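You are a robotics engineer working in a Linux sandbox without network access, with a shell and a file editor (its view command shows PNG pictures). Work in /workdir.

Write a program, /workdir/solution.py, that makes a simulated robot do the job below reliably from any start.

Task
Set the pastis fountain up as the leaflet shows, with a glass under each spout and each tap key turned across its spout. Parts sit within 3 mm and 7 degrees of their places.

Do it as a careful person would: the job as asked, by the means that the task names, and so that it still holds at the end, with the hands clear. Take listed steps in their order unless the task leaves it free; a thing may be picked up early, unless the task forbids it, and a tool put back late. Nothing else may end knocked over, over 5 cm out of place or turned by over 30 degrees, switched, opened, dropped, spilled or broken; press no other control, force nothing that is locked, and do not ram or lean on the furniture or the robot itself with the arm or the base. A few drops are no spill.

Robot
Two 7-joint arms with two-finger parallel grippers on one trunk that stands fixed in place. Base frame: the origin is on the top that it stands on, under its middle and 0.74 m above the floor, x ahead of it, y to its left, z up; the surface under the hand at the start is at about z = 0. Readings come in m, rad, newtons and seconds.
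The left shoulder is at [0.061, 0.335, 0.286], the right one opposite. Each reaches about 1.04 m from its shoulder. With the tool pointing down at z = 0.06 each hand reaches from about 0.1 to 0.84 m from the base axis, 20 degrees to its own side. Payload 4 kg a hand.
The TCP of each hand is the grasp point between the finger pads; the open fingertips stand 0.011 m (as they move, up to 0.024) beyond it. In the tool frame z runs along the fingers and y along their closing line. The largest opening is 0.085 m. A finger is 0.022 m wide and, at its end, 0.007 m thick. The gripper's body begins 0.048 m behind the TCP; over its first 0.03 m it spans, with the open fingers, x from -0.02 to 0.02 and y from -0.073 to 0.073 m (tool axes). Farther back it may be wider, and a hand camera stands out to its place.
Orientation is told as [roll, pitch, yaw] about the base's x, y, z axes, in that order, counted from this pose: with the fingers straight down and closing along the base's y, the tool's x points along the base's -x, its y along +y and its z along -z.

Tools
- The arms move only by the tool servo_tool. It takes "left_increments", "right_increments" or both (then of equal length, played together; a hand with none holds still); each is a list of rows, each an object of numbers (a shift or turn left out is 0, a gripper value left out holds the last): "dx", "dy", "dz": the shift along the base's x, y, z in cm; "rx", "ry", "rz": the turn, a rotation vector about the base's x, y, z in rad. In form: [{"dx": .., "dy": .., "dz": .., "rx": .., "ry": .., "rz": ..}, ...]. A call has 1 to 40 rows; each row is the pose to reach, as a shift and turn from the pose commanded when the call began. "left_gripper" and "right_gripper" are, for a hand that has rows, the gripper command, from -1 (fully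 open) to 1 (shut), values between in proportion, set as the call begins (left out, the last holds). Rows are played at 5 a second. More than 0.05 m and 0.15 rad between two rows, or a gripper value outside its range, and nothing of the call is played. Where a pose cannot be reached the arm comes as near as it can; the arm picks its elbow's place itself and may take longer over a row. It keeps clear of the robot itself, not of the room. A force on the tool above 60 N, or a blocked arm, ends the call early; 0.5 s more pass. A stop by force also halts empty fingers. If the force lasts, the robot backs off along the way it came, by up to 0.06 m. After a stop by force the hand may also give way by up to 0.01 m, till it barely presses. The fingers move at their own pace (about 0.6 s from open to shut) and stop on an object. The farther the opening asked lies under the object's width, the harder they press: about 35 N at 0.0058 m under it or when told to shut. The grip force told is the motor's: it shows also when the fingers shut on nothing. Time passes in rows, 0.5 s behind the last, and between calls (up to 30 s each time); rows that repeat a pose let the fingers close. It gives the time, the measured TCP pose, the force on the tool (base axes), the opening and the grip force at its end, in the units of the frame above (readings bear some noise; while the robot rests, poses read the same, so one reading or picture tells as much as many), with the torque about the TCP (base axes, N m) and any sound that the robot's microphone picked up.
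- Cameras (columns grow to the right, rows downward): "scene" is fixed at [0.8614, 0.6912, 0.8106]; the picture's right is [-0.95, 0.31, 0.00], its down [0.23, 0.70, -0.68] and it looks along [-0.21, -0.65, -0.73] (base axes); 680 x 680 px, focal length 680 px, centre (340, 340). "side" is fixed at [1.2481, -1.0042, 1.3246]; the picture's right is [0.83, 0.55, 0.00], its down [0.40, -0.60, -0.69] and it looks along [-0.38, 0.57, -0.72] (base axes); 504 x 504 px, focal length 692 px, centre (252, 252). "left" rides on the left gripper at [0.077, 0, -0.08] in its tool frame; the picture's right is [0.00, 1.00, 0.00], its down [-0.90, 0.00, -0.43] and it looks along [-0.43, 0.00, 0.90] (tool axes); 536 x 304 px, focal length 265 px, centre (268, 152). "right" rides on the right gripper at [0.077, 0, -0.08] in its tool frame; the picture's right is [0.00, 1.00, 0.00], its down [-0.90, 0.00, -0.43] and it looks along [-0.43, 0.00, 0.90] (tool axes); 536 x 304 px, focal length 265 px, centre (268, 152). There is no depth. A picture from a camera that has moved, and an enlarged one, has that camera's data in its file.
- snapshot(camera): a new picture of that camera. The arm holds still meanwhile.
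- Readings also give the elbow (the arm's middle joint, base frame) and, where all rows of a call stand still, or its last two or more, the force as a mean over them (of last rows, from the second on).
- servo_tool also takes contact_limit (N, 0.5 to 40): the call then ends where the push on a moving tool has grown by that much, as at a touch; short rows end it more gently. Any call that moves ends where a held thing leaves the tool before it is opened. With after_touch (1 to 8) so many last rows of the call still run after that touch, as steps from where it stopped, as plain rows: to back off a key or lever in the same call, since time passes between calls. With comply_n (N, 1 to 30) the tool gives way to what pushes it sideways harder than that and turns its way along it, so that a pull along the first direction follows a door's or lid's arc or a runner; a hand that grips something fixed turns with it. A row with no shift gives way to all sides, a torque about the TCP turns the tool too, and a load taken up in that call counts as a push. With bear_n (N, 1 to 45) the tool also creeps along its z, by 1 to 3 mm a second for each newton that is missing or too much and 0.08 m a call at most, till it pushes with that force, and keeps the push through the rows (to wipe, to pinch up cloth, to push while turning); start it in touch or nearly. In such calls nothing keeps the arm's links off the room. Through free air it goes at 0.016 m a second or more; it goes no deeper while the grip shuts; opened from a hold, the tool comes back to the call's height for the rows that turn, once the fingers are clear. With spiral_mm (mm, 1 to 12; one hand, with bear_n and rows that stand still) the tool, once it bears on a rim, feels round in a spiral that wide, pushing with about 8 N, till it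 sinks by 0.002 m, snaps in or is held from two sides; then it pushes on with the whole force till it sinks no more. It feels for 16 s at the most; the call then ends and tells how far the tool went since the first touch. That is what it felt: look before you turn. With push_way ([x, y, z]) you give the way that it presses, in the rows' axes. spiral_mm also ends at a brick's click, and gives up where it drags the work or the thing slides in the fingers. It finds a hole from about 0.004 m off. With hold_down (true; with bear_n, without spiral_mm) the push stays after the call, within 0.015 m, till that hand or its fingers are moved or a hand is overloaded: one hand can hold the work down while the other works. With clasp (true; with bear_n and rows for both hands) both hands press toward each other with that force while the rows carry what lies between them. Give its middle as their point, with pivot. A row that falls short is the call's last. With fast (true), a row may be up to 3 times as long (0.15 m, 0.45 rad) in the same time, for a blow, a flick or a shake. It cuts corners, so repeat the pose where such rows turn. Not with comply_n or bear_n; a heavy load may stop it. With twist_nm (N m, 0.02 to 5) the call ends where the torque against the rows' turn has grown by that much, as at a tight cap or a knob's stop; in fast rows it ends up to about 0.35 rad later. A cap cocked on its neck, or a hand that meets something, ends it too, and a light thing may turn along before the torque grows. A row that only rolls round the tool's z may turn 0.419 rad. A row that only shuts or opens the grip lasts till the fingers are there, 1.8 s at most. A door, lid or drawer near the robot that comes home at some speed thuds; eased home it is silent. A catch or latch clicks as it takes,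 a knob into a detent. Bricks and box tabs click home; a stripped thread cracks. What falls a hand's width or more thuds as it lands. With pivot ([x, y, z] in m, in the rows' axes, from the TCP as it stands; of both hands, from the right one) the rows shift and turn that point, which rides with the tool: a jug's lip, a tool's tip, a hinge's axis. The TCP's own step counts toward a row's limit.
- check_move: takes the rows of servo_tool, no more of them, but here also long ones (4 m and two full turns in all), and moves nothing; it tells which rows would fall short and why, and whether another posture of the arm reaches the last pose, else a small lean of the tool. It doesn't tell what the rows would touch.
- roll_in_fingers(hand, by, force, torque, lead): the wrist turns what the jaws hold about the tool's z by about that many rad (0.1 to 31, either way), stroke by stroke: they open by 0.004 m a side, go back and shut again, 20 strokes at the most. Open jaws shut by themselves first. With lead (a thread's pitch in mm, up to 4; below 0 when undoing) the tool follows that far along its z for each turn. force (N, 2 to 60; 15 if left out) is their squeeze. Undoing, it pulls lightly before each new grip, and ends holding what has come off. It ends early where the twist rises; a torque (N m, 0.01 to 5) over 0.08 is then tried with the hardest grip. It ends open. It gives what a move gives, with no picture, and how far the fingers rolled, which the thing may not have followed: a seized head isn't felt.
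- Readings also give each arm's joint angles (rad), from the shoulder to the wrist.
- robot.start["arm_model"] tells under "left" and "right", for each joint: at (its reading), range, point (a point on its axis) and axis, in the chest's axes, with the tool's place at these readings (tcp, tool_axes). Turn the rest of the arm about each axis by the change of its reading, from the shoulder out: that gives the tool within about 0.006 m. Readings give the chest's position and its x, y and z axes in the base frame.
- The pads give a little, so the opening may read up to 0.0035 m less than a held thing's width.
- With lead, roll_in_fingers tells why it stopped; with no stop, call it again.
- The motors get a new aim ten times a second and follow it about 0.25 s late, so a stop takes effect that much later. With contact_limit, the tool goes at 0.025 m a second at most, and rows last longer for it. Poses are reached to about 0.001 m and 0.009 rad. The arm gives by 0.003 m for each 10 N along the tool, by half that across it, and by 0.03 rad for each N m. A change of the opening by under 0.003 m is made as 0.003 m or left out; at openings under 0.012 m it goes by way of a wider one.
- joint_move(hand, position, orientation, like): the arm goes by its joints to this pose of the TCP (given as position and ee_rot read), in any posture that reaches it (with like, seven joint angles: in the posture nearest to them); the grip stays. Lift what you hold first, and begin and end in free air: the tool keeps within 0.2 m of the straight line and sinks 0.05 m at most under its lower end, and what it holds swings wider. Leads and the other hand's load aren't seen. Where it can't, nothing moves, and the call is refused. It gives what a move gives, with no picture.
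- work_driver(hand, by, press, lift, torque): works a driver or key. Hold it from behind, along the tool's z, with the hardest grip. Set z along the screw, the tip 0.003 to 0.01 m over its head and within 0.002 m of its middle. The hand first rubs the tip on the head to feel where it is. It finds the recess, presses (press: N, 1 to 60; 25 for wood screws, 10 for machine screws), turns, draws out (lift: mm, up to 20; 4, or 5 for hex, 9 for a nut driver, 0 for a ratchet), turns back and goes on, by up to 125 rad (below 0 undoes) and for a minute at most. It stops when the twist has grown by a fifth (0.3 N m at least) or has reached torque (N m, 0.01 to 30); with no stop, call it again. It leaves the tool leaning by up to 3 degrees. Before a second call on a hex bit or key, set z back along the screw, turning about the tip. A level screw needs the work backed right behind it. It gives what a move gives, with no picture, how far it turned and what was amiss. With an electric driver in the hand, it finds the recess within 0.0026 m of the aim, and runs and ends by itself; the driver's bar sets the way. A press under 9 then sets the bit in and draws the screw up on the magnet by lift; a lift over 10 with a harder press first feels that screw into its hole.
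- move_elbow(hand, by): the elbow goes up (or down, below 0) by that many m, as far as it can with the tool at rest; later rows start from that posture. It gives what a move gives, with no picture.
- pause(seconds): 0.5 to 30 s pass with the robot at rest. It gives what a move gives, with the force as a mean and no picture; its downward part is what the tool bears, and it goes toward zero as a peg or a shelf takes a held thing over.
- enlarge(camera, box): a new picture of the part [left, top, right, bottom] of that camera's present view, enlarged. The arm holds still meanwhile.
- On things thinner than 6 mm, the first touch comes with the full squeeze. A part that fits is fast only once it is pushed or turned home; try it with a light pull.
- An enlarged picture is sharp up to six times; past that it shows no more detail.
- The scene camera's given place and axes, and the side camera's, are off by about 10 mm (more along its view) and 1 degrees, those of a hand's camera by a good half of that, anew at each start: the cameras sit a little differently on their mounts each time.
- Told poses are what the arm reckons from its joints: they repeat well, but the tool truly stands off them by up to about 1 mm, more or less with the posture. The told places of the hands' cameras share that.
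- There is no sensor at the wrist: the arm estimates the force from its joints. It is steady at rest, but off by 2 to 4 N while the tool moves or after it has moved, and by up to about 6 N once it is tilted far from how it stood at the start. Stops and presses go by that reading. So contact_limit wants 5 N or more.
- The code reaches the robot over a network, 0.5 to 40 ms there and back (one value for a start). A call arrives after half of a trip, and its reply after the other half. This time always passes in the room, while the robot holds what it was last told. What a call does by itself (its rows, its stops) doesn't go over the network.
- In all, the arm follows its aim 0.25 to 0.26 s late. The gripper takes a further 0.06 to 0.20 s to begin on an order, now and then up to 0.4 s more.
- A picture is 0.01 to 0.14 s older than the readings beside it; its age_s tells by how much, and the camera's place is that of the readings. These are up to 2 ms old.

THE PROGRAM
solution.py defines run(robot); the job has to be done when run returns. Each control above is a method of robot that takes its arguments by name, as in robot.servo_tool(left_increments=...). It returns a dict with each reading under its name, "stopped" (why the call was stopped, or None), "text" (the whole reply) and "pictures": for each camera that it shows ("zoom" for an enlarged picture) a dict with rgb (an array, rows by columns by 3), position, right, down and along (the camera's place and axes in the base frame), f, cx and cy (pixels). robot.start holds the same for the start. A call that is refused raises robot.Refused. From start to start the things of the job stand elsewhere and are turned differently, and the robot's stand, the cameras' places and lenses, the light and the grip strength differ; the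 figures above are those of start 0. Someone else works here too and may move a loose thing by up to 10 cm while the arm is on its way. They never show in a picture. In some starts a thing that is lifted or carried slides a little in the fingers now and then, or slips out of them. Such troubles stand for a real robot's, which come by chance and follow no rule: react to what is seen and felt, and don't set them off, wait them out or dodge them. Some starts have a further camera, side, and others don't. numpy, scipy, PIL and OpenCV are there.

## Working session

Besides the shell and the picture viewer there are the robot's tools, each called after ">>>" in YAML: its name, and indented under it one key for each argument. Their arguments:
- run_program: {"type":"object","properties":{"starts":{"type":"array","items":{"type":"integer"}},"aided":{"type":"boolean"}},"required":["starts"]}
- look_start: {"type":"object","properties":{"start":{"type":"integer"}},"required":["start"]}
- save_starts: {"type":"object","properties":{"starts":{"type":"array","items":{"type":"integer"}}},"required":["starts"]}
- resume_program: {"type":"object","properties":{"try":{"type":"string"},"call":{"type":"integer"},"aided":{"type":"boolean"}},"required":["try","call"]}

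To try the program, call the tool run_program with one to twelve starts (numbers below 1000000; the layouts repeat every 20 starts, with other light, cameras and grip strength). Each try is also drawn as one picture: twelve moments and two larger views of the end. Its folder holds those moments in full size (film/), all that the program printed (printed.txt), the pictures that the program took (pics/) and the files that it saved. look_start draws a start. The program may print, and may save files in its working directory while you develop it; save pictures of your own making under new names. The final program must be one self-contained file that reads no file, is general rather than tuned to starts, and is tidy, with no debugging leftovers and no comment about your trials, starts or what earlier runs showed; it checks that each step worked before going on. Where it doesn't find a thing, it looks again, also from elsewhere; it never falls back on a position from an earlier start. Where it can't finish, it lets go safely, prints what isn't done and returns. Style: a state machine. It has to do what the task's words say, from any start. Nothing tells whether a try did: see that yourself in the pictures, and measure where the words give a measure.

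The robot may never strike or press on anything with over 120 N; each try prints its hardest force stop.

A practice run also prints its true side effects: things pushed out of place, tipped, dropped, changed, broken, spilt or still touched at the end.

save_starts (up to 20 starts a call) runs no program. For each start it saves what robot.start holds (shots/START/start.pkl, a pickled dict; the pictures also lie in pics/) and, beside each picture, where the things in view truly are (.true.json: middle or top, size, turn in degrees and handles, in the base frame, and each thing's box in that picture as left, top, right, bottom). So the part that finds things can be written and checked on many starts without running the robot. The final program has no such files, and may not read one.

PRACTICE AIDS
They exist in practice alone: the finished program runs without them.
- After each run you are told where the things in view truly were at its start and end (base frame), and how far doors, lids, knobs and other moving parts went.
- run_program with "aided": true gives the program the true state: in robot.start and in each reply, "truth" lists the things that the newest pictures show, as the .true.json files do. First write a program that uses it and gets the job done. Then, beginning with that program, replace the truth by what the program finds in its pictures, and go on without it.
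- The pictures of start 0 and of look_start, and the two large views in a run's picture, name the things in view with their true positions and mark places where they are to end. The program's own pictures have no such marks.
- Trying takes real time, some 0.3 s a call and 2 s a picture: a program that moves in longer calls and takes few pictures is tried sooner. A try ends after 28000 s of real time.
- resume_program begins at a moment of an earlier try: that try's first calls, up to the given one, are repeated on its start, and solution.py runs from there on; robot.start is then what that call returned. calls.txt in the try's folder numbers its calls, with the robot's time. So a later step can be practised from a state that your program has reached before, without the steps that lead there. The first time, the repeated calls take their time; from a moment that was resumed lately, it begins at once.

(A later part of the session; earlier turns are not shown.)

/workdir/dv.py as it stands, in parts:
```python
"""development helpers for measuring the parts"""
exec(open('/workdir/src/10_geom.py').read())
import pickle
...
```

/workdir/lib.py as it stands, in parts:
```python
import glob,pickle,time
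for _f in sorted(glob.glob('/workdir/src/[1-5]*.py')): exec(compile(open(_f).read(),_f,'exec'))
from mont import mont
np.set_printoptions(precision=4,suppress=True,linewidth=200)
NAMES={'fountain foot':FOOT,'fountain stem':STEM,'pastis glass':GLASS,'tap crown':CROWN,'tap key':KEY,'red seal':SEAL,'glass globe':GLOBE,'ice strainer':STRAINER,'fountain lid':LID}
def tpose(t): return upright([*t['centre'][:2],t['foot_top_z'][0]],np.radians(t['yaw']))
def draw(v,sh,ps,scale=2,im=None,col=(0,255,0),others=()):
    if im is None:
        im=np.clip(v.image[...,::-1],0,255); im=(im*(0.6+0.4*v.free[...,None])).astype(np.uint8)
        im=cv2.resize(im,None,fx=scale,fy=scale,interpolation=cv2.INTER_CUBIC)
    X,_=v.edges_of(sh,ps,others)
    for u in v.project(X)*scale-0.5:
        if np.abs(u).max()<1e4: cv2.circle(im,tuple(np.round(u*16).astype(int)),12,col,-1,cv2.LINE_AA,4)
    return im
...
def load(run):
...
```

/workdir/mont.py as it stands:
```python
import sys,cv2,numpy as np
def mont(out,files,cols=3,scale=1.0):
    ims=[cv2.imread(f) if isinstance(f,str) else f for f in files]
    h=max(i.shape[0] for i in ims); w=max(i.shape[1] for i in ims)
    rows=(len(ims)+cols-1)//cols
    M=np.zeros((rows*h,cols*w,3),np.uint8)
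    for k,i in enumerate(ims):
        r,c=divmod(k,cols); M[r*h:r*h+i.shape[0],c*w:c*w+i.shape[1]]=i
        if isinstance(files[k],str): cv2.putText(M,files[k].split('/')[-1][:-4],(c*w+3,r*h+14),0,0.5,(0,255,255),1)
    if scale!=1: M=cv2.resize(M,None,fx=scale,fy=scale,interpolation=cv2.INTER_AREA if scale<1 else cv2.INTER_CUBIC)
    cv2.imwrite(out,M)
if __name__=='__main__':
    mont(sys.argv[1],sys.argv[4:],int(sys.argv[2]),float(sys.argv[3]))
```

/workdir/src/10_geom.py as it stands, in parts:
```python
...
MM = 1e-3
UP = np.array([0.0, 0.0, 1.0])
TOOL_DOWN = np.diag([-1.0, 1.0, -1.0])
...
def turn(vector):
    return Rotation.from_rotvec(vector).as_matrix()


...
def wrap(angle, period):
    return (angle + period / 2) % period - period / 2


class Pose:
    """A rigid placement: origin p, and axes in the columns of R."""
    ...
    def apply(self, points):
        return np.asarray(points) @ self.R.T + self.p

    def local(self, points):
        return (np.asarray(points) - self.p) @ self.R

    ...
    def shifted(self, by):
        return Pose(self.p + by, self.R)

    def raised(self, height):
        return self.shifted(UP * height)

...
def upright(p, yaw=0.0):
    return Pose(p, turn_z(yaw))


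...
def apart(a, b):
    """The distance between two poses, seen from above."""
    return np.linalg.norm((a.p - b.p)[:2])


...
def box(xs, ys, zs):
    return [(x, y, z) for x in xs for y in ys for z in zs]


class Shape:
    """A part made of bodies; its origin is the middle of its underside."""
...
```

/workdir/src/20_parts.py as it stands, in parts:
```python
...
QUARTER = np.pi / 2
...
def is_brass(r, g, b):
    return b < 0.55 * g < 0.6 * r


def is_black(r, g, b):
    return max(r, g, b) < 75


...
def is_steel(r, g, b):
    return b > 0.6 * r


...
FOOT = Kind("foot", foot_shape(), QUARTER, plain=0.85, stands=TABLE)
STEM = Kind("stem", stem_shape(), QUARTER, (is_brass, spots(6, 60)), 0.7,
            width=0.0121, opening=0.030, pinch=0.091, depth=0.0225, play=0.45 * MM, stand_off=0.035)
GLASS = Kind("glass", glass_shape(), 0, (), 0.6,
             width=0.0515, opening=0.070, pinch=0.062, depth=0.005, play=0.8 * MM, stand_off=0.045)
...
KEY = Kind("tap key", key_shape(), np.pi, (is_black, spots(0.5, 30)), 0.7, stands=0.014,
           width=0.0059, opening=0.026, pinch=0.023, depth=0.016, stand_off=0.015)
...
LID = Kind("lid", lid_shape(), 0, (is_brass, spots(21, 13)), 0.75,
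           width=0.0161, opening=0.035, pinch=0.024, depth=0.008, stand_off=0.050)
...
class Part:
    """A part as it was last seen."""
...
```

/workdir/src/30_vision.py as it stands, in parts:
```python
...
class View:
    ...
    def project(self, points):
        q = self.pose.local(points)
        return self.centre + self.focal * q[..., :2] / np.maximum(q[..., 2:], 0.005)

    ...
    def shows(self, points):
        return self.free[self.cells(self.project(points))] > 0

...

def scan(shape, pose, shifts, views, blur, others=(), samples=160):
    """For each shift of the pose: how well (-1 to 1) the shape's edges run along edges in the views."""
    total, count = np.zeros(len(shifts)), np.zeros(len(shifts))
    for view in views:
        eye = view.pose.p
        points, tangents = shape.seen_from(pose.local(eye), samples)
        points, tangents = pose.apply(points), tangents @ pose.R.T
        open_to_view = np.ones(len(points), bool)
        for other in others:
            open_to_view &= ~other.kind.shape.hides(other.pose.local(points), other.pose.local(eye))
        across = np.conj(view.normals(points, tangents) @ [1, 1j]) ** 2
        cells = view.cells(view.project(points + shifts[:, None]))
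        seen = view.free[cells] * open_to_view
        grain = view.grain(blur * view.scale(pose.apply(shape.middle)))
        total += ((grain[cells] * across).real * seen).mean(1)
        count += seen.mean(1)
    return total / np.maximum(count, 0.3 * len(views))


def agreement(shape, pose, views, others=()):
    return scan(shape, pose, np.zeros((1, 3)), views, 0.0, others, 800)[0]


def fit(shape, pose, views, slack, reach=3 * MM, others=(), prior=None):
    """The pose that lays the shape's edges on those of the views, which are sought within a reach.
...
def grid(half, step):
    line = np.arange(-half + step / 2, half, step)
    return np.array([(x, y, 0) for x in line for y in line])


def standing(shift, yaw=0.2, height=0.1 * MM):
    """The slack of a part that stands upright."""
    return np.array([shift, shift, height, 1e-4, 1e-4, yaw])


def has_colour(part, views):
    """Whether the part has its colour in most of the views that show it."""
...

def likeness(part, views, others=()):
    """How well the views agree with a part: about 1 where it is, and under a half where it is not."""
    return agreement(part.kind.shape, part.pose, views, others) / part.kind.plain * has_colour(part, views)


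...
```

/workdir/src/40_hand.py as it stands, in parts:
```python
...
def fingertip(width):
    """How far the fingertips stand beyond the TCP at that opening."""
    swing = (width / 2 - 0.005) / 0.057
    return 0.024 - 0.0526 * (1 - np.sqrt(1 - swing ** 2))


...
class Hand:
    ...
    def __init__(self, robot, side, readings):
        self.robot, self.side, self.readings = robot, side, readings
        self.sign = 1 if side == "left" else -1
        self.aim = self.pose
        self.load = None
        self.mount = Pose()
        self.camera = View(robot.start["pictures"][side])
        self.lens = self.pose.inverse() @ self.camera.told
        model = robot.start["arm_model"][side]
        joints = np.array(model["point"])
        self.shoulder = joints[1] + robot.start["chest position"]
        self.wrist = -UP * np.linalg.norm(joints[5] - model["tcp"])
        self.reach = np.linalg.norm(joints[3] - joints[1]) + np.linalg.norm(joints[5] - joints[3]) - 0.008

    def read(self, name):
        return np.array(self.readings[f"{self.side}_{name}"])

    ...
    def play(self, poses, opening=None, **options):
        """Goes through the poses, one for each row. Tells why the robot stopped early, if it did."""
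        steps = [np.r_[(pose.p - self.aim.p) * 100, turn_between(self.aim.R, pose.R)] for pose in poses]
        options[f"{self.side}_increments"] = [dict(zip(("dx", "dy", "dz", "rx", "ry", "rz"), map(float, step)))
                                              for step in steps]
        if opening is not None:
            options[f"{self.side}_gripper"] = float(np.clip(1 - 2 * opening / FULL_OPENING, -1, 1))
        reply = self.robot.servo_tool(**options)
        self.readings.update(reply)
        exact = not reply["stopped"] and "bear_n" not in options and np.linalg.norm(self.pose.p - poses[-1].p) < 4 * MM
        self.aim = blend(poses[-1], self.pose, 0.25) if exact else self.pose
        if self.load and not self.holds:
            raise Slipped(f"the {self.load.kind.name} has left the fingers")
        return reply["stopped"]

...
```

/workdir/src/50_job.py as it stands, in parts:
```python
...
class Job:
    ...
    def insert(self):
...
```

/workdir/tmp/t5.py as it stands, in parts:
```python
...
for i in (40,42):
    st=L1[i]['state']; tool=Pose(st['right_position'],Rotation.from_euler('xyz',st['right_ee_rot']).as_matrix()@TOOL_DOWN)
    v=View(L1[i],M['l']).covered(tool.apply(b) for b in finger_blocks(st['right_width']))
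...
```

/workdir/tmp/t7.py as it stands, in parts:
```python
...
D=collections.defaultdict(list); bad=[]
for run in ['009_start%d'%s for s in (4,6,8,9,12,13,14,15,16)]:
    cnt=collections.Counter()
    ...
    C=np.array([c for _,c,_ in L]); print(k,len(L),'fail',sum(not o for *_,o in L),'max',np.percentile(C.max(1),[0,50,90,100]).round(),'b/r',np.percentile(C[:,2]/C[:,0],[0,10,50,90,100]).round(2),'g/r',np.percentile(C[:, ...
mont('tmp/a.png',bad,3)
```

```bash
cd /workdir && grep -E "candidate|examine" runs/009_start4/printed.txt | head -44 | sed -E 's/truth.*err/err/' | cut -c1-110 | awk '/candidate/{c=$NF; next} {print c, $0; c=""}' | grep key | head; cat > tmp/t8.py <<'EOF'
import sys; sys.path.insert(0,'/workdir')
from lib import *
ims=[]
for run in ['009_start%d'%s for s in (4,6,8,9,12,13,14,15,16)]:
    n=0
    for l in load(run):
        if l['tag']!='examine': continue
        k=l['kind']; v=l['views'][0]
        ts=[t for t in v.picture['truth'] if NAMES.get(t['name']) is k and apart(tpose(t),l['pose'])<0.005]
        if not ts and l['score']>0.35 and n<3:
            n+=1; im=draw(v,k.shape,l['pose'],1); cv2.putText(im,f"{run} {k.name} {l['score']:.2f}",(5,20),0,0.6,(0,255,255),2); ims.append(im)
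for f in ('041','042','043'):
    if os.path.exists(f'runs/009_start5/pics/{f}_zoom.png'): ims.append(cv2.imread(f'runs/009_start5/pics/{f}_zoom.png'))
mont('tmp/a.png',ims[:9],3)
T=pickle.load(open('runs/009_start10/trace.pkl','rb'))
for n,name,r in T:
    if name=='servo_tool': print(n,r['t'],r['right_position'],r['right_ee_rot'],r['right_joint angles'],r['right_elbow'])
print(pickle.load(open('shots/10/start.pkl','rb'))['arm_model']['right']['range'])
EOF
python3 tmp/t8.py
```

```text
0.8667 [30 t54.6] examine tap key 1.18 [0.6328 0.3788 0.014 ] 95.9 err [-1.2 -0.2 -0. ]
0.8134 [32 t54.6] examine tap key 1.03 [0.6565 0.4419 0.014 ] 95.8 err [-1.5  0.9 -0. ]
0.5535 [34 t54.6] examine tap key 0.64 [0.7429 0.1946 0.014 ] 30.1 err [ 108.9 -184.4    0. ]
0.8343 [44 t80.2] examine tap key 1.04 [ 0.6129 -0.3304  0.014 ] 93.0 err [-0.1 -0.4  0. ]
 [161 t258.3] examine tap key -0.0 [0.7436 0.1949 0.014 ] 29.9 err [ 109.6 -184.1    0. ]
1 6.5 [0.4828, -0.4142, 0.316] [0.0, -0.005, -0.801] [0.665, 0.674, 1.588, 1.508, -0.675, 1.627, -3.063] [0.2779, -0.174, 0.6109]
2 8.3 [0.4828, -0.4143, 0.3159] [-0.002, -0.005, -0.801] [0.665, 0.674, 1.588, 1.508, -0.675, 1.627, -3.063] [0.2779, -0.174, 0.6109]
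4 10.3 [0.4827, -0.4145, 0.3158] [-0.002, -0.005, -0.801] [0.665, 0.674, 1.588, 1.508, -0.675, 1.627, -3.061] [0.2779, -0.174, 0.6109]
6 14.8 [0.4828, -0.4144, 0.3159] [-0.002, -0.005, -0.801] [0.665, 0.674, 1.588, 1.508, -0.675, 1.627, -3.063] [0.2779, -0.174, 0.6109]
8 19.3 [0.4828, -0.4143, 0.3159] [-0.002, -0.005, -0.801] [0.665, 0.674, 1.588, 1.508, -0.675, 1.627, -3.063] [0.2779, -0.174, 0.6109]
10 24.9 [0.4828, -0.4144, 0.3159] [-0.002, -0.004, -0.801] [0.663, 0.674, 1.588, 1.508, -0.675, 1.627, -3.063] [0.2779, -0.174, 0.6109]
11 26.2 [0.4828, -0.4143, 0.3159] [-0.002, -0.005, -0.801] [0.665, 0.674, 1.588, 1.508, -0.675, 1.627, -3.063] [0.2779, -0.174, 0.6109]
12 29.3 [0.5532, -0.0839, 0.1998] [-0.006, 0.0, 0.003] [1.049, 0.965, 1.353, 1.299, -0.929, 1.553, -2.964] [0.243, -0.032, 0.52]
14 31.6 [0.5526, 0.0025, 0.1999] [0.002, -0.003, 0.002] [1.068, 1.356, 2.004, 1.101, -1.569, 2.049, -3.06] [0.2712, 0.025, 0.37]
[[-3.05433, 3.05433], [-2.19911, 2.19911], [-3.05433, 3.05433], [0.03491, 2.53073], [-3.05433, 3.05433], [-2.04204, 2.04204], [-3.05433, 3.05433]]
```

View /workdir/tmp/a.png

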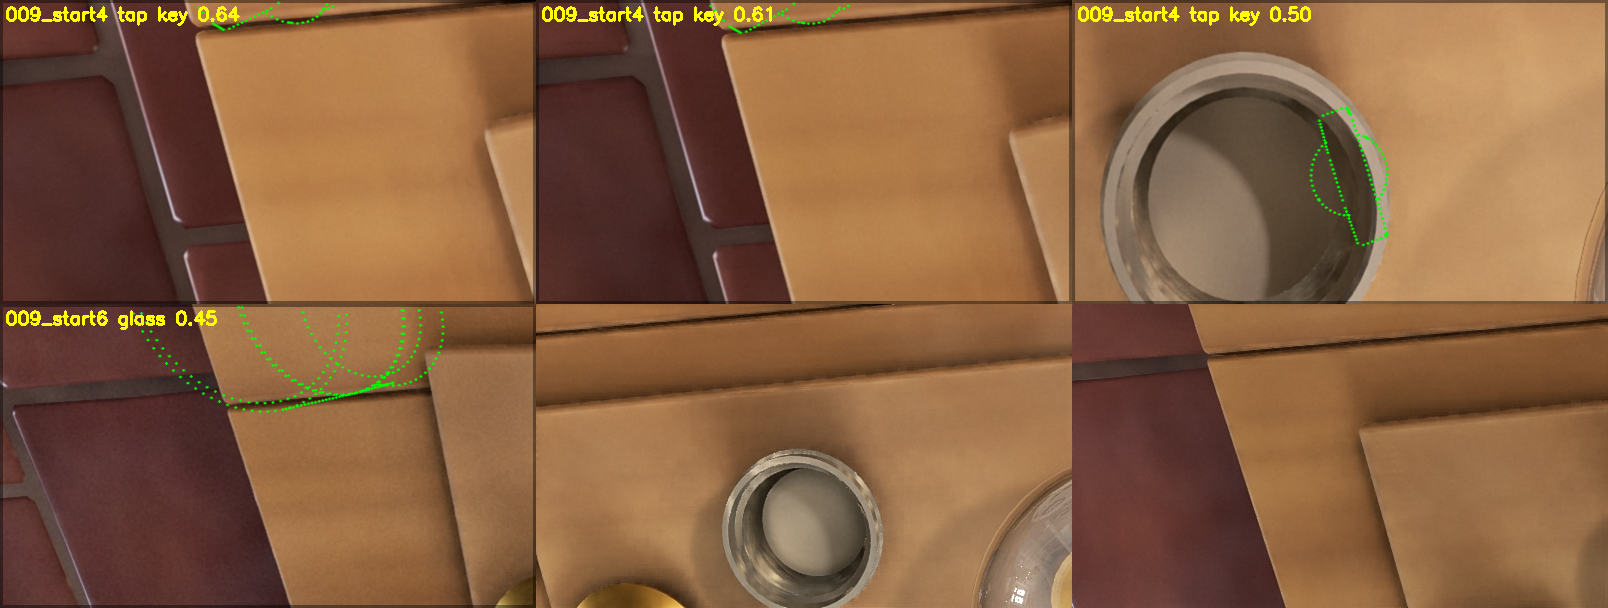

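```bash
cd /workdir && python3 - <<'EOF'
import pickle,numpy as np
np.set_printoptions(precision=2,suppress=True,linewidth=200)
for s in range(20):
    S=pickle.load(open(f'shots/{s}/start.pkl','rb'))
    print(s,np.array(S['left_joint angles']),np.array(S['right_joint angles']),np.array(S['right_position']),np.array(S['right_ee_rot'])[2].round(2),np.array(S['left_position']))
for s in (4,6,8,9,12,13,14,15,16):
    T=pickle.load(open(f'runs/009_start{s}/trace.pkl','rb'))
    for side in ('left','right'):
        J=np.array([r[side+'_joint angles'] for n,name,r in T if side+'_joint angles' in r])
        if s in (4,8,13): print(s,side,J.min(0),J.max(0),'end',J[-1])
EOF
```

```text
0 [ 0.13  0.38 -0.55  1.48  0.2   1.34  2.45] [-0.79  0.68 -1.53  1.62  0.68  1.5   2.37] [ 0.45 -0.3   0.29] 0.0 [0.44 0.12 0.3 ]
1 [ 0.26  0.4  -0.46  1.3   0.18  1.48  2.43] [-0.55  0.46 -0.96  1.7   0.4   1.2   2.63] [ 0.46 -0.28  0.24] 0.0 [0.45 0.08 0.34]
2 [-0.    0.38 -0.69  1.52  0.25  1.33  2.43] [-0.88  0.73 -1.61  1.71  0.73  1.5   2.33] [ 0.44 -0.32  0.27] 0.0 [0.44 0.13 0.3 ]
3 [ 0.23  0.4  -0.47  1.41  0.18  1.38  2.44] [-0.82  0.72 -1.56  1.68  0.72  1.48  2.33] [ 0.45 -0.31  0.27] 0.0 [0.45 0.1  0.31]
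4 [ 0.21  0.43 -0.51  1.46  0.21  1.31  2.41] [-0.83  0.77 -1.56  1.74  0.78  1.44  2.28] [ 0.45 -0.31  0.25] -0.0 [0.45 0.09 0.28]
5 [ 0.12  0.4  -0.55  1.53  0.22  1.27  2.44] [-0.41  0.58 -1.02  1.58  0.51  1.28  2.45] [ 0.49 -0.23  0.24] -0.0 [0.45 0.12 0.27]
6 [ 0.01  0.38 -0.67  1.54  0.24  1.3   2.43] [-0.48  0.58 -1.13  1.53  0.53  1.36  2.44] [ 0.49 -0.24  0.27] 0.0 [0.44 0.13 0.29]
7 [ 0.    0.34 -0.66  1.41  0.21  1.46  2.48] [-0.88  0.68 -1.6   1.64  0.68  1.53  2.39] [ 0.44 -0.32  0.3 ] -0.0 [0.44 0.14 0.34]
8 [ 0.19  0.45 -0.53  1.54  0.24  1.21  2.39] [-0.39  0.58 -0.94  1.41  0.47  1.38  2.59] [ 0.53 -0.26  0.27] 0.0 [0.45 0.09 0.25]
9 [ 0.1   0.41 -0.61  1.48  0.23  1.34  2.41] [-0.49  0.54 -1.16  1.43  0.49  1.49  2.49] [ 0.49 -0.24  0.32] 0.0 [0.45 0.11 0.29]
10 [ 0.18  0.36 -0.49  1.39  0.17  1.43  2.47] [ 0.53  0.55  1.    1.54 -0.47  1.31 -2.62] [ 0.52 -0.37  0.25] 0.0 [0.45 0.11 0.33]
11 [-0.01  0.35 -0.7   1.42  0.23  1.45  2.46] [-0.78  0.69 -1.52  1.63  0.69  1.5   2.35] [ 0.46 -0.3   0.29] 0.0 [0.44 0.14 0.34]
12 [-0.09  0.33 -0.74  1.44  0.22  1.46  2.49] [-0.42  0.57 -1.05  1.55  0.5   1.31  2.45] [ 0.49 -0.23  0.26] -0.0 [0.43 0.15 0.34]
13 [ 0.02  0.38 -0.62  1.62  0.24  1.22  2.45] [-0.69  0.59 -1.4   1.5   0.58  1.53  2.44] [ 0.47 -0.28  0.32] -0.0 [0.44 0.14 0.26]
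14 [ 0.48  0.22 -0.25  1.51  0.06  1.42  2.4 ] [-0.78  0.64 -1.5   1.57  0.64  1.53  2.41] [ 0.46 -0.3   0.31] 0.0 [0.37 0.08 0.34]
15 [ 0.06  0.39 -0.61  1.55  0.23  1.27  2.43] [-0.5   0.47 -0.94  1.66  0.41  1.22  2.6 ] [ 0.47 -0.27  0.25] 0.0 [0.44 0.13 0.27]
16 [ 0.06  0.4  -0.59  1.61  0.23  1.2   2.44] [-0.85  0.69 -1.58  1.65  0.7   1.51  2.37] [ 0.45 -0.31  0.29] 0.0 [0.44 0.13 0.25]
17 [-0.09  0.32 -0.73  1.47  0.22  1.43  2.49] [ 0.78  0.41  1.17  1.68 -0.4   1.32 -2.68] [ 0.47 -0.34  0.28] -0.0 [0.43 0.16 0.33]
18 [ 0.13  0.4  -0.56  1.5   0.22  1.31  2.43] [-0.56  0.55 -1.26  1.41  0.52  1.55  2.48] [ 0.48 -0.25  0.33] -0.0 [0.45 0.11 0.28]
19 [-0.18  0.34 -0.86  1.44  0.26  1.48  2.46] [-0.65  0.56 -1.16  1.47  0.51  1.44  2.62] [ 0.5  -0.31  0.3 ] -0.0 [0.43 0.16 0.35]
4 left [-0.98  0.29 -1.48  0.24 -0.16  0.65 -0.23] [0.54 1.25 0.22 1.98 0.94 1.93 3.05] end [-0.97  0.7  -1.47  1.45  0.7   1.6   1.9 ]
4 right [-0.98  0.64 -1.73  0.34  0.63  1.13 -0.6 ] [ 0.5   1.29 -0.83  1.9   1.19  1.79  2.3 ] end [-0.97  0.84 -1.7   1.47  0.85  1.73  1.74]
8 left [-0.35  0.29 -0.53  0.55 -0.23  0.74 -0.24] [0.54 1.03 0.34 1.83 0.34 1.77 3.01] end [-0.18  0.29  0.04  1.48 -0.01  1.37  2.56]
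8 right [-0.89  0.38 -1.11  0.36  0.27  0.69 -0.51] [ 0.54  1.15 -0.32  1.92  0.67  1.68  2.5 ] end [-0.84  0.44 -0.97  1.47  0.37  1.43  2.2 ]
13 left [-0.39  0.29 -0.62  0.76 -0.13  0.74 -0.26] [0.54 1.03 0.17 1.83 0.38 1.68 3.03] end [-0.23  0.29 -0.03  1.49  0.01  1.36  2.54]
13 right [-0.99  0.53 -1.49  0.59  0.48  0.9  -0.65] [ 0.48  1.16 -0.57  1.92  1.    1.66  2.31] end [-0.98  0.69 -1.48  1.47  0.69  1.59  1.89]
```

```bash
cd /workdir && python3 - <<'EOF'
s=open('src/20_parts.py').read()
s=s.replace("return b < 0.55 * g < 0.6 * r","return b < 0.6 * g < 0.6 * r").replace("return max(r, g, b) < 75","return max(r, g, b) < 90").replace("return b > 0.6 * r","return b > 0.45 * r and b > 0.58 * g")
open('src/20_parts.py','w').write(s)

s=open('src/30_vision.py').read()
s=s.replace('''def scan(shape, pose, shifts, views, blur, others=(), samples=160):
    """For each shift of the pose: how well (-1 to 1) the shape's edges run along edges in the views."""''','''def scan(shape, pose, shifts, views, blur, others=(), samples=160, least=0.75):
    """For each shift of the pose: how well (-1 to 1) the shape's edges run along edges in the views.
    It counts against a pose if less than the least share of its edges shows."""''')
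s=s.replace("np.maximum(count, 0.3 * len(views))","np.maximum(count, least * len(views))")
s=s.replace('''def agreement(shape, pose, views, others=()):
    return scan(shape, pose, np.zeros((1, 3)), views, 0.0, others, 800)[0]
''','''def agreement(shape, pose, views, others=(), least=0.75):
    return scan(shape, pose, np.zeros((1, 3)), views, 0.0, others, 800, least)[0]


def sweep(shape, poses, shifts, views, blur, others=(), least=0.75):
    """Of these poses, each with each of the shifts, the one that agrees best with the views."""
    scores = np.array([scan(shape, pose, shifts, views, blur, others, 400, least) for pose in poses])
    which, shift = np.unravel_index(scores.argmax(), scores.shape)
    return poses[which].shifted(shifts[shift])
''')
s=s.replace('''def likeness(part, views, others=()):
    """How well the views agree with a part: about 1 where it is, and under a half where it is not."""
    return agreement(part.kind.shape, part.pose, views, others) / part.kind.plain * has_colour(part, views)
''','''def likeness(part, views, others=(), least=0.75):
    """How well the views agree with a part: about 1 where it is, and under a half where it is not."""
    return agreement(part.kind.shape, part.pose, views, others, least) / part.kind.plain


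def refine(part, views, others=()):
    """The exact pose of a part that rests on something, from a pose that is some mm off."""
    kind, shape = part.kind, part.kind.shape
    yaws = np.arange(-3, 4) * 1.5 * MM / shape.radius if kind.period else [0.0]
    poses = [part.pose.turned(UP * yaw, part.middle) for yaw in yaws]
    pose = sweep(shape, poses, grid(8 * MM, 0.5 * MM), views, 0.4 * MM, others)
    if kind is STEM:
        poses = [pose.turned(pose.R[:, 2] * yaw, pose.p) for yaw in np.arange(0, QUARTER, 0.05)]
        pose = sweep(Shape(shape.bodies[1]), poses, np.zeros((1, 3)), views, 0.0)
    return fit(shape, pose, views, standing(2 * MM, 0.05 if kind.period else 1e-4), 1.5 * MM, others)
''')
open('src/30_vision.py','w').write(s)

s=open('src/10_geom.py').read()
s=s.replace('''    def raised(self''','''    def turned(self, vector, about):
        return Pose(about + turn(vector) @ (self.p - about), turn(vector) @ self.R)

    def raised(self''')
open('src/10_geom.py','w').write(s)
EOF
cat > tmp/t9.py <<'EOF'
import sys; sys.path.insert(0,'/workdir')
from lib import *
import collections
D=collections.defaultdict(list); F=collections.defaultdict(list); t0=time.time(); n=0
rng=np.random.default_rng(0)
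for run in ['009_start%d'%s for s in (4,6,8,12,14,15)]:
    cnt=collections.Counter()
    for l in load(run):
        if l['tag']!='examine': continue
        k=l['kind']; v=l['views'][0]
        ts=[t for t in v.picture['truth'] if NAMES.get(t['name']) is k and apart(tpose(t),l['pose'])<0.005]
        cnt[k.name,bool(ts)]+=1
        if cnt[k.name,bool(ts)]>(10 if k in (KEY,GLASS) else 4): continue
        p=Part(k,upright(l['pose'].p+rng.uniform(-3e-3,3e-3,3)*[1,1,0],l['pose'].yaw+rng.uniform(-1,1)*2*MM/k.shape.radius)); p.pose=refine(p,[v],l['others']); s=likeness(p,[v],l['others']); n+=1
        if ts:
            D[k.name].append((s,apart(p.pose,l['pose'])/MM,abs(np.degrees(wrap(p.pose.yaw-tpose(ts[0]).yaw,k.period))) if k.period else 0))
        else: F[k.name].append(round(s,2))
for k,L in D.items(): L=np.array(L); print(k,len(L),'score',np.percentile(L[:,0],[0,10,50]).round(2),'shift',np.percentile(L[:,1],[50,90,100]).round(2),'yaw',L[:,2].max().round(1),'false',F[k])
print((time.time()-t0)/n)
EOF
python3 tmp/t9.py
```

```text
strainer 22 score [1.03 1.1  1.13] shift [0.01 2.22 2.39] yaw 0.0 false []
globe 18 score [0.95 0.96 1.03] shift [0.01 0.01 0.02] yaw 0.0 false []
glass 60 score [0.92 1.02 1.11] shift [0.01 0.02 0.04] yaw 0.0 false [np.float64(0.0), np.float64(0.0), np.float64(0.29), np.float64(0.0), np.float64(0.0), np.float64(0.0), np.float64(0.0), np.float64(0.0), np.float64(0.0), np.float64(0.07)]
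tap key 60 score [0.89 0.98 1.07] shift [0.01 0.03 0.15] yaw 1.1 false [np.float64(0.3), np.float64(0.19), np.float64(0.2), np.float64(0.38), np.float64(0.02), np.float64(0.38), np.float64(0.27), np.float64(0.41), np.float64(0.36), np.float64(0.42), np.float64(0.16)]
lid 18 score [1.02 1.08 1.14] shift [0.01 0.03 0.09] yaw 0.0 false []
seal 18 score [0.99 1.   1.03] shift [0.01 0.02 0.03] yaw 0.0 false []
stem 18 score [1.01 1.07 1.11] shift [0.02 0.07 0.2 ] yaw 4.5 false []
crown 19 score [1.04 1.05 1.11] shift [0.   0.01 0.01] yaw 0.3 false []
0.136648156511502
```

```bash
cd /workdir && cat > tmp/t10.py <<'EOF'
import sys; sys.path.insert(0,'/workdir')
from lib import *
ims=[]
for run,calls in (('009_start8',(251,346,341)),('009_start4',(445,)),('009_start14',(180,175))):
    for l in load(run):
        if l['tag']=='load' and l['call'] in calls:
            v=l['views'][0]; im=draw(v,l['kind'].shape,l['before'],1,col=(0,0,255)); im=draw(v,l['kind'].shape,l['pose'],1,im); cv2.putText(im,f"{run} {l['call']} {l['score']:.2f}",(5,20),0,0.6,(0,255,255),2); ims.append(im)
            if l['kind'] is KEY and len(ims)<3: ims.append(np.clip(255*(v.image[...,::-1]/255)**0.6,0,255).astype(np.uint8))
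mont('tmp/a.png',ims,3)
T=pickle.load(open('runs/009_start8/trace.pkl','rb'))
for n,name,r in T:
    if 338<=n<=349: print(n,name,r.get('t'),r.get('left_position'),r.get('left_width'),[(t['centre'],t['yaw'],t.get('tilt')) for t in r.get('truth',[]) if t['name']=='fountain lid'])
EOF
python3 tmp/t10.py
```

```text
338 servo_tool 510.9 [0.7043, 0.3179, 0.0601] 0.0161 [([0.704, 0.317, 0.03], 91.0, 1)]
339 servo_tool 511.8 [0.7043, 0.318, 0.0602] 0.0161 [([0.704, 0.317, 0.03], 91.0, 1)]
340 servo_tool 512.9 [0.7037, 0.318, 0.0844] 0.0161 [([0.703, 0.318, 0.054], 92.0, 2)]
341 enlarge None None None [([0.703, 0.318, 0.054], 92.0, 2)]
342 servo_tool 518.6 [0.6329, 0.1212, 0.328] 0.0161 [([0.632, 0.121, 0.298], 92.0, 2)]
343 servo_tool 519.8 [0.6245, 0.0953, 0.3277] 0.0161 [([0.624, 0.095, 0.298], 91.0, 2)]
344 enlarge None None None [([0.624, 0.095, 0.298], 91.0, 2)]
345 servo_tool 521.4 [0.6068, 0.0481, 0.323] 0.0156 [([0.609, 0.053, 0.293], 95.0, 3)]
346 enlarge None None None [([0.609, 0.053, 0.293], 95.0, 3)]
347 servo_tool 523.5 [0.6047, 0.0452, 0.3094] 0.0156 [([0.607, 0.05, 0.28], 95.0, 3)]
348 servo_tool 526.2 [0.605, 0.0447, 0.3] 0.0156 [([0.607, 0.05, 0.271], 95.0, 0)]
349 servo_tool 527.1 [0.6049, 0.0446, 0.2976] 0.0348 [([0.607, 0.05, 0.271], 95.0, 0)]
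```

View /workdir/tmp/a.png

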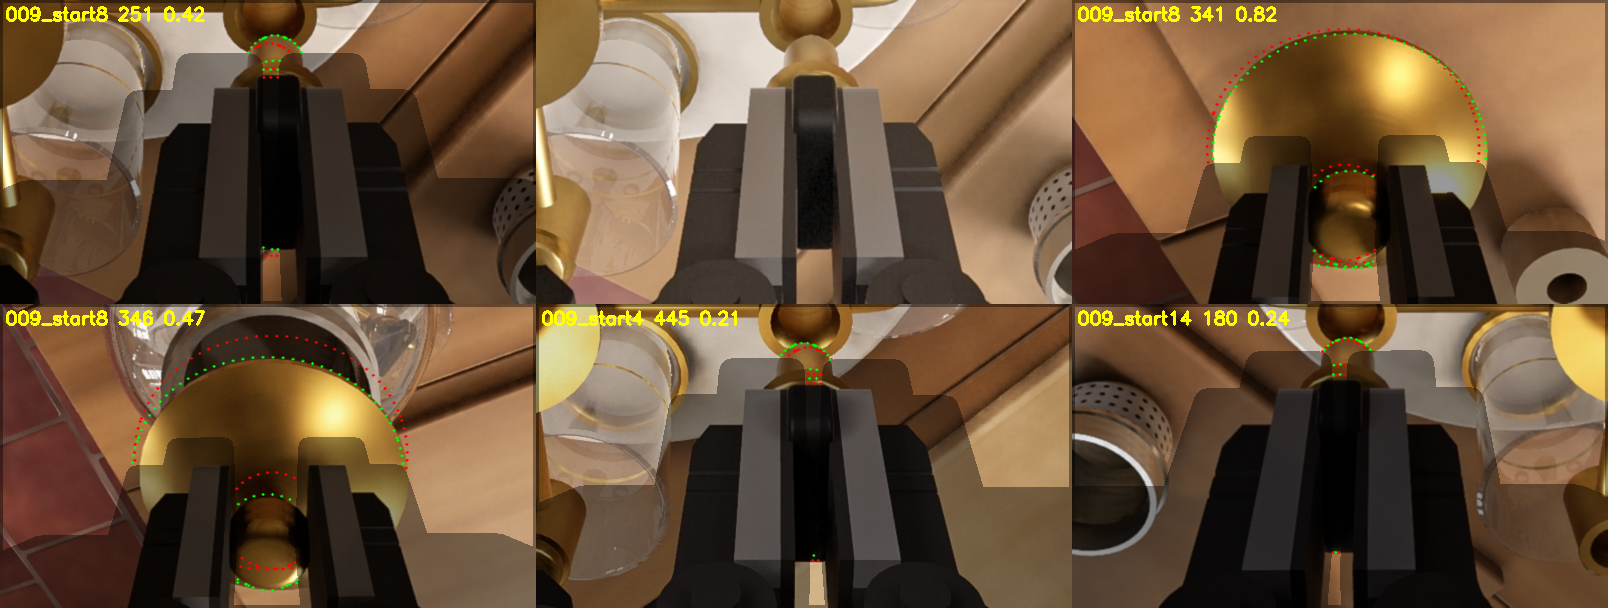

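```bash
cd /workdir && cat > slides.py <<'EOF'
"""lists in-hand shifts, and jumps of things that are not held, from a run's trace"""
import sys; sys.path.insert(0,'/workdir')
from lib import *
for d in sorted(sum((glob.glob('/workdir/runs/'+a) for a in sys.argv[1:]),[])):
    if not os.path.exists(d+'/trace.pkl'): continue
    T=pickle.load(open(d+'/trace.pkl','rb')); last={}; name=d.split('/')[-1]
    for n,call,r in T:
        if 'left_position' not in r or not r.get('truth'): continue
        for side in ('left','right'):
            tool=Pose(r[side+'_position'],Rotation.from_euler('xyz',r[side+'_ee_rot']).as_matrix()@TOOL_DOWN)
            ts=[t for t in r['truth'] if t['name'] in NAMES and NAMES[t['name']] is not FOOT and abs(NAMES[t['name']].width-r[side+'_width'])<0.003 and np.linalg.norm(tool.local(t['centre'])[:2])<0.02 and abs(tool.local(t['centre'])[2])<0.075]
            if r[side+'_grasp_force']<5 or not ts: last.pop(side,None); continue
            t=ts[0]; q=tool.local(t['centre'])/MM
            if side in last:
                q0,t0,tl,z0=last[side]
                if np.abs(q-q0).max()>1.9 or abs((t.get('tilt') or 0)-tl)>2: print(name,n,t['name'],'shift',(q-q0).round(1),'tilt',tl,t.get('tilt'),'t',t0,r['t'],'z',round(z0,3),round(tool.p[2],3),'w',r[side+'_width'],'F',r[side+'_grasp_force'])
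            last[side]=(q,r['t'],t.get('tilt') or 0,tool.p[2])
EOF
python3 slides.py '009*'
```

```text
009_start12 249 tap crown shift [-0.1 -1.  41.5] tilt 0 0 t 390.0 391.6 z 0.199 0.193 w 0.042 F 11.3
009_start12 251 tap crown shift [ -0.4   0.2 -14.1] tilt 0 0 t 391.6 393.6 z 0.193 0.179 w 0.042 F 11.1
009_start12 252 tap crown shift [  0.    0.2 -22.7] tilt 0 0 t 393.6 398.4 z 0.179 0.157 w 0.042 F 11.2
009_start13 252 tap crown shift [-0.4  0.7 41.1] tilt 1 0 t 376.8 378.3 z 0.199 0.193 w 0.0416 F 8.6
009_start13 254 tap crown shift [ -0.  -0. -13.] tilt 0 0 t 378.3 380.2 z 0.193 0.18 w 0.0416 F 8.9
009_start13 255 tap crown shift [  0.2  -0.7 -23. ] tilt 0 0 t 380.2 385.2 z 0.18 0.157 w 0.0416 F 9.0
009_start14 256 tap crown shift [ 0.   0.1 40.6] tilt 0 0 t 386.0 387.4 z 0.198 0.193 w 0.0419 F 13.2
009_start14 258 tap crown shift [ -0.6  -0.4 -13.1] tilt 0 0 t 387.4 389.4 z 0.193 0.18 w 0.0419 F 12.5
009_start14 259 tap crown shift [  0.6  -0.2 -23.4] tilt 0 0 t 389.4 394.3 z 0.18 0.157 w 0.0419 F 12.0
009_start15 274 tap crown shift [-1.  -1.  41.2] tilt 2 0 t 400.8 402.2 z 0.199 0.193 w 0.0421 F 11.9
009_start15 276 tap crown shift [ -0.1  -0.1 -13.8] tilt 0 0 t 402.2 404.2 z 0.193 0.179 w 0.0421 F 12.0
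009_start15 277 tap crown shift [  0.4   0.5 -22.6] tilt 0 0 t 404.2 408.9 z 0.179 0.157 w 0.0421 F 12.8
009_start16 256 tap crown shift [-0.3  0.2 41.3] tilt 0 0 t 390.9 392.4 z 0.199 0.193 w 0.0416 F 8.9
009_start16 258 tap crown shift [  0.5  -0.1 -13.6] tilt 0 0 t 392.4 394.4 z 0.193 0.179 w 0.0416 F 9.3
009_start16 259 tap crown shift [ -0.1  -0.  -23.2] tilt 0 0 t 394.4 399.3 z 0.179 0.156 w 0.0416 F 8.5
009_start4 463 tap crown shift [ 0.3  0.8 40.8] tilt 1 0 t 958.1 959.5 z 0.199 0.193 w 0.0422 F 19.5
009_start4 465 tap crown shift [ -0.5  -0.5 -13.5] tilt 0 0 t 959.5 961.4 z 0.193 0.18 w 0.0422 F 19.6
009_start4 466 tap crown shift [ -0.2  -0.5 -22.6] tilt 0 0 t 961.4 966.1 z 0.18 0.157 w 0.0422 F 19.3
009_start6 248 tap crown shift [-1.3  0.2 40.2] tilt 1 0 t 396.5 397.9 z 0.199 0.193 w 0.042 F 10.0
009_start6 250 tap crown shift [  0.1  -0.5 -12.5] tilt 0 0 t 397.9 399.9 z 0.193 0.181 w 0.042 F 10.5
009_start6 254 tap crown shift [  0.7  -0.5 -22.9] tilt 0 0 t 402.6 407.5 z 0.18 0.158 w 0.042 F 10.7
009_start8 270 tap crown shift [-1.5  0.5 41.4] tilt 0 0 t 412.1 413.6 z 0.199 0.194 w 0.0416 F 10.9
009_start8 272 tap crown shift [  0.8  -0.3 -12.9] tilt 0 0 t 413.6 415.6 z 0.194 0.181 w 0.0416 F 11.4
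009_start8 273 tap crown shift [ -0.2  -0.2 -23.9] tilt 0 0 t 415.6 420.5 z 0.181 0.157 w 0.0416 F 11.6
009_start8 345 fountain lid shift [-5.7 -0.3  0.3] tilt 2 3 t 519.8 521.4 z 0.328 0.323 w 0.0156 F 18.5
009_start8 348 fountain lid shift [-0.2  0.4 -0.4] tilt 3 0 t 523.5 526.2 z 0.309 0.3 w 0.0156 F 18.7
009_start9 250 tap crown shift [-0.1  1.2 41.2] tilt 3 0 t 383.4 384.9 z 0.199 0.193 w 0.0422 F 11.0
009_start9 252 tap crown shift [  0.3   0.1 -13.2] tilt 0 0 t 384.9 387.0 z 0.193 0.18 w 0.0422 F 10.8
009_start9 253 tap crown shift [ -0.3  -0.6 -23.4] tilt 0 0 t 387.0 391.9 z 0.18 0.156 w 0.0422 F 11.4
```

```bash
cd /workdir && sed -i "s/t=ts\[0\]; q=/t=min(ts,key=lambda t:abs(tool.local(t['centre'])[2]-(NAMES[t['name']].pinch+fingertip(NAMES[t['name']].width)-NAMES[t['name']].shape.height\/2))); q=/" slides.py && sed -i "s/if side in last:/if side in last and t['name']!='tap crown' or side in last and abs(q[2]-last[side][0][2])<10:/" slides.py && cat > tmp/t11.py <<'EOF'
import sys; sys.path.insert(0,'/workdir')
from lib import *
ims=[]
def toolat(T,call,v):
    r=[r for n,_,r in T if n<call and 'left_position' in r][-1]
    side=min(('left','right'),key=lambda s:np.linalg.norm(r[s+'_position']-v.pose.p))
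    return Pose(r[side+'_position'],Rotation.from_euler('xyz',r[side+'_ee_rot']).as_matrix()@TOOL_DOWN), r[side+'_width']
if __name__=='__main__':
  for run in ('009_start8','009_start14','009_start6'):
    T=pickle.load(open(f'runs/{run}/trace.pkl','rb'))
    L=[l for l in load(run) if l['tag']=='load']
    for l in [[l for l in L if l['kind'] is k][i] for k,i in ((KEY,0),(KEY,7),(LID,0))]:
        v=l['views'][0]; tool,w=toolat(T,l['call'],v)
        im=cv2.resize(np.clip(255*(v.image[...,::-1]/255)**0.6,0,255).astype(np.uint8),None,fx=2,fy=2,interpolation=cv2.INTER_CUBIC)
        tip,half=fingertip(w)/MM,w/2/MM
        for sd in (-1,1):
            P=np.array(box((-11,11),(half,half+7),(tip-37,tip)))*[MM,sd*MM,MM]
            cv2.polylines(im,[cv2.convexHull(np.round(v.project(tool.apply(P))*2).astype(np.int32))],True,(0,255,255),1)
        v.free[:]=1; draw(v,l['kind'].shape,l['before'],2,im); ims.append(im[:,300:800])
  mont('tmp/a.png',ims,3,0.8)
EOF
python3 tmp/t11.py
```

```text
(no output)
```

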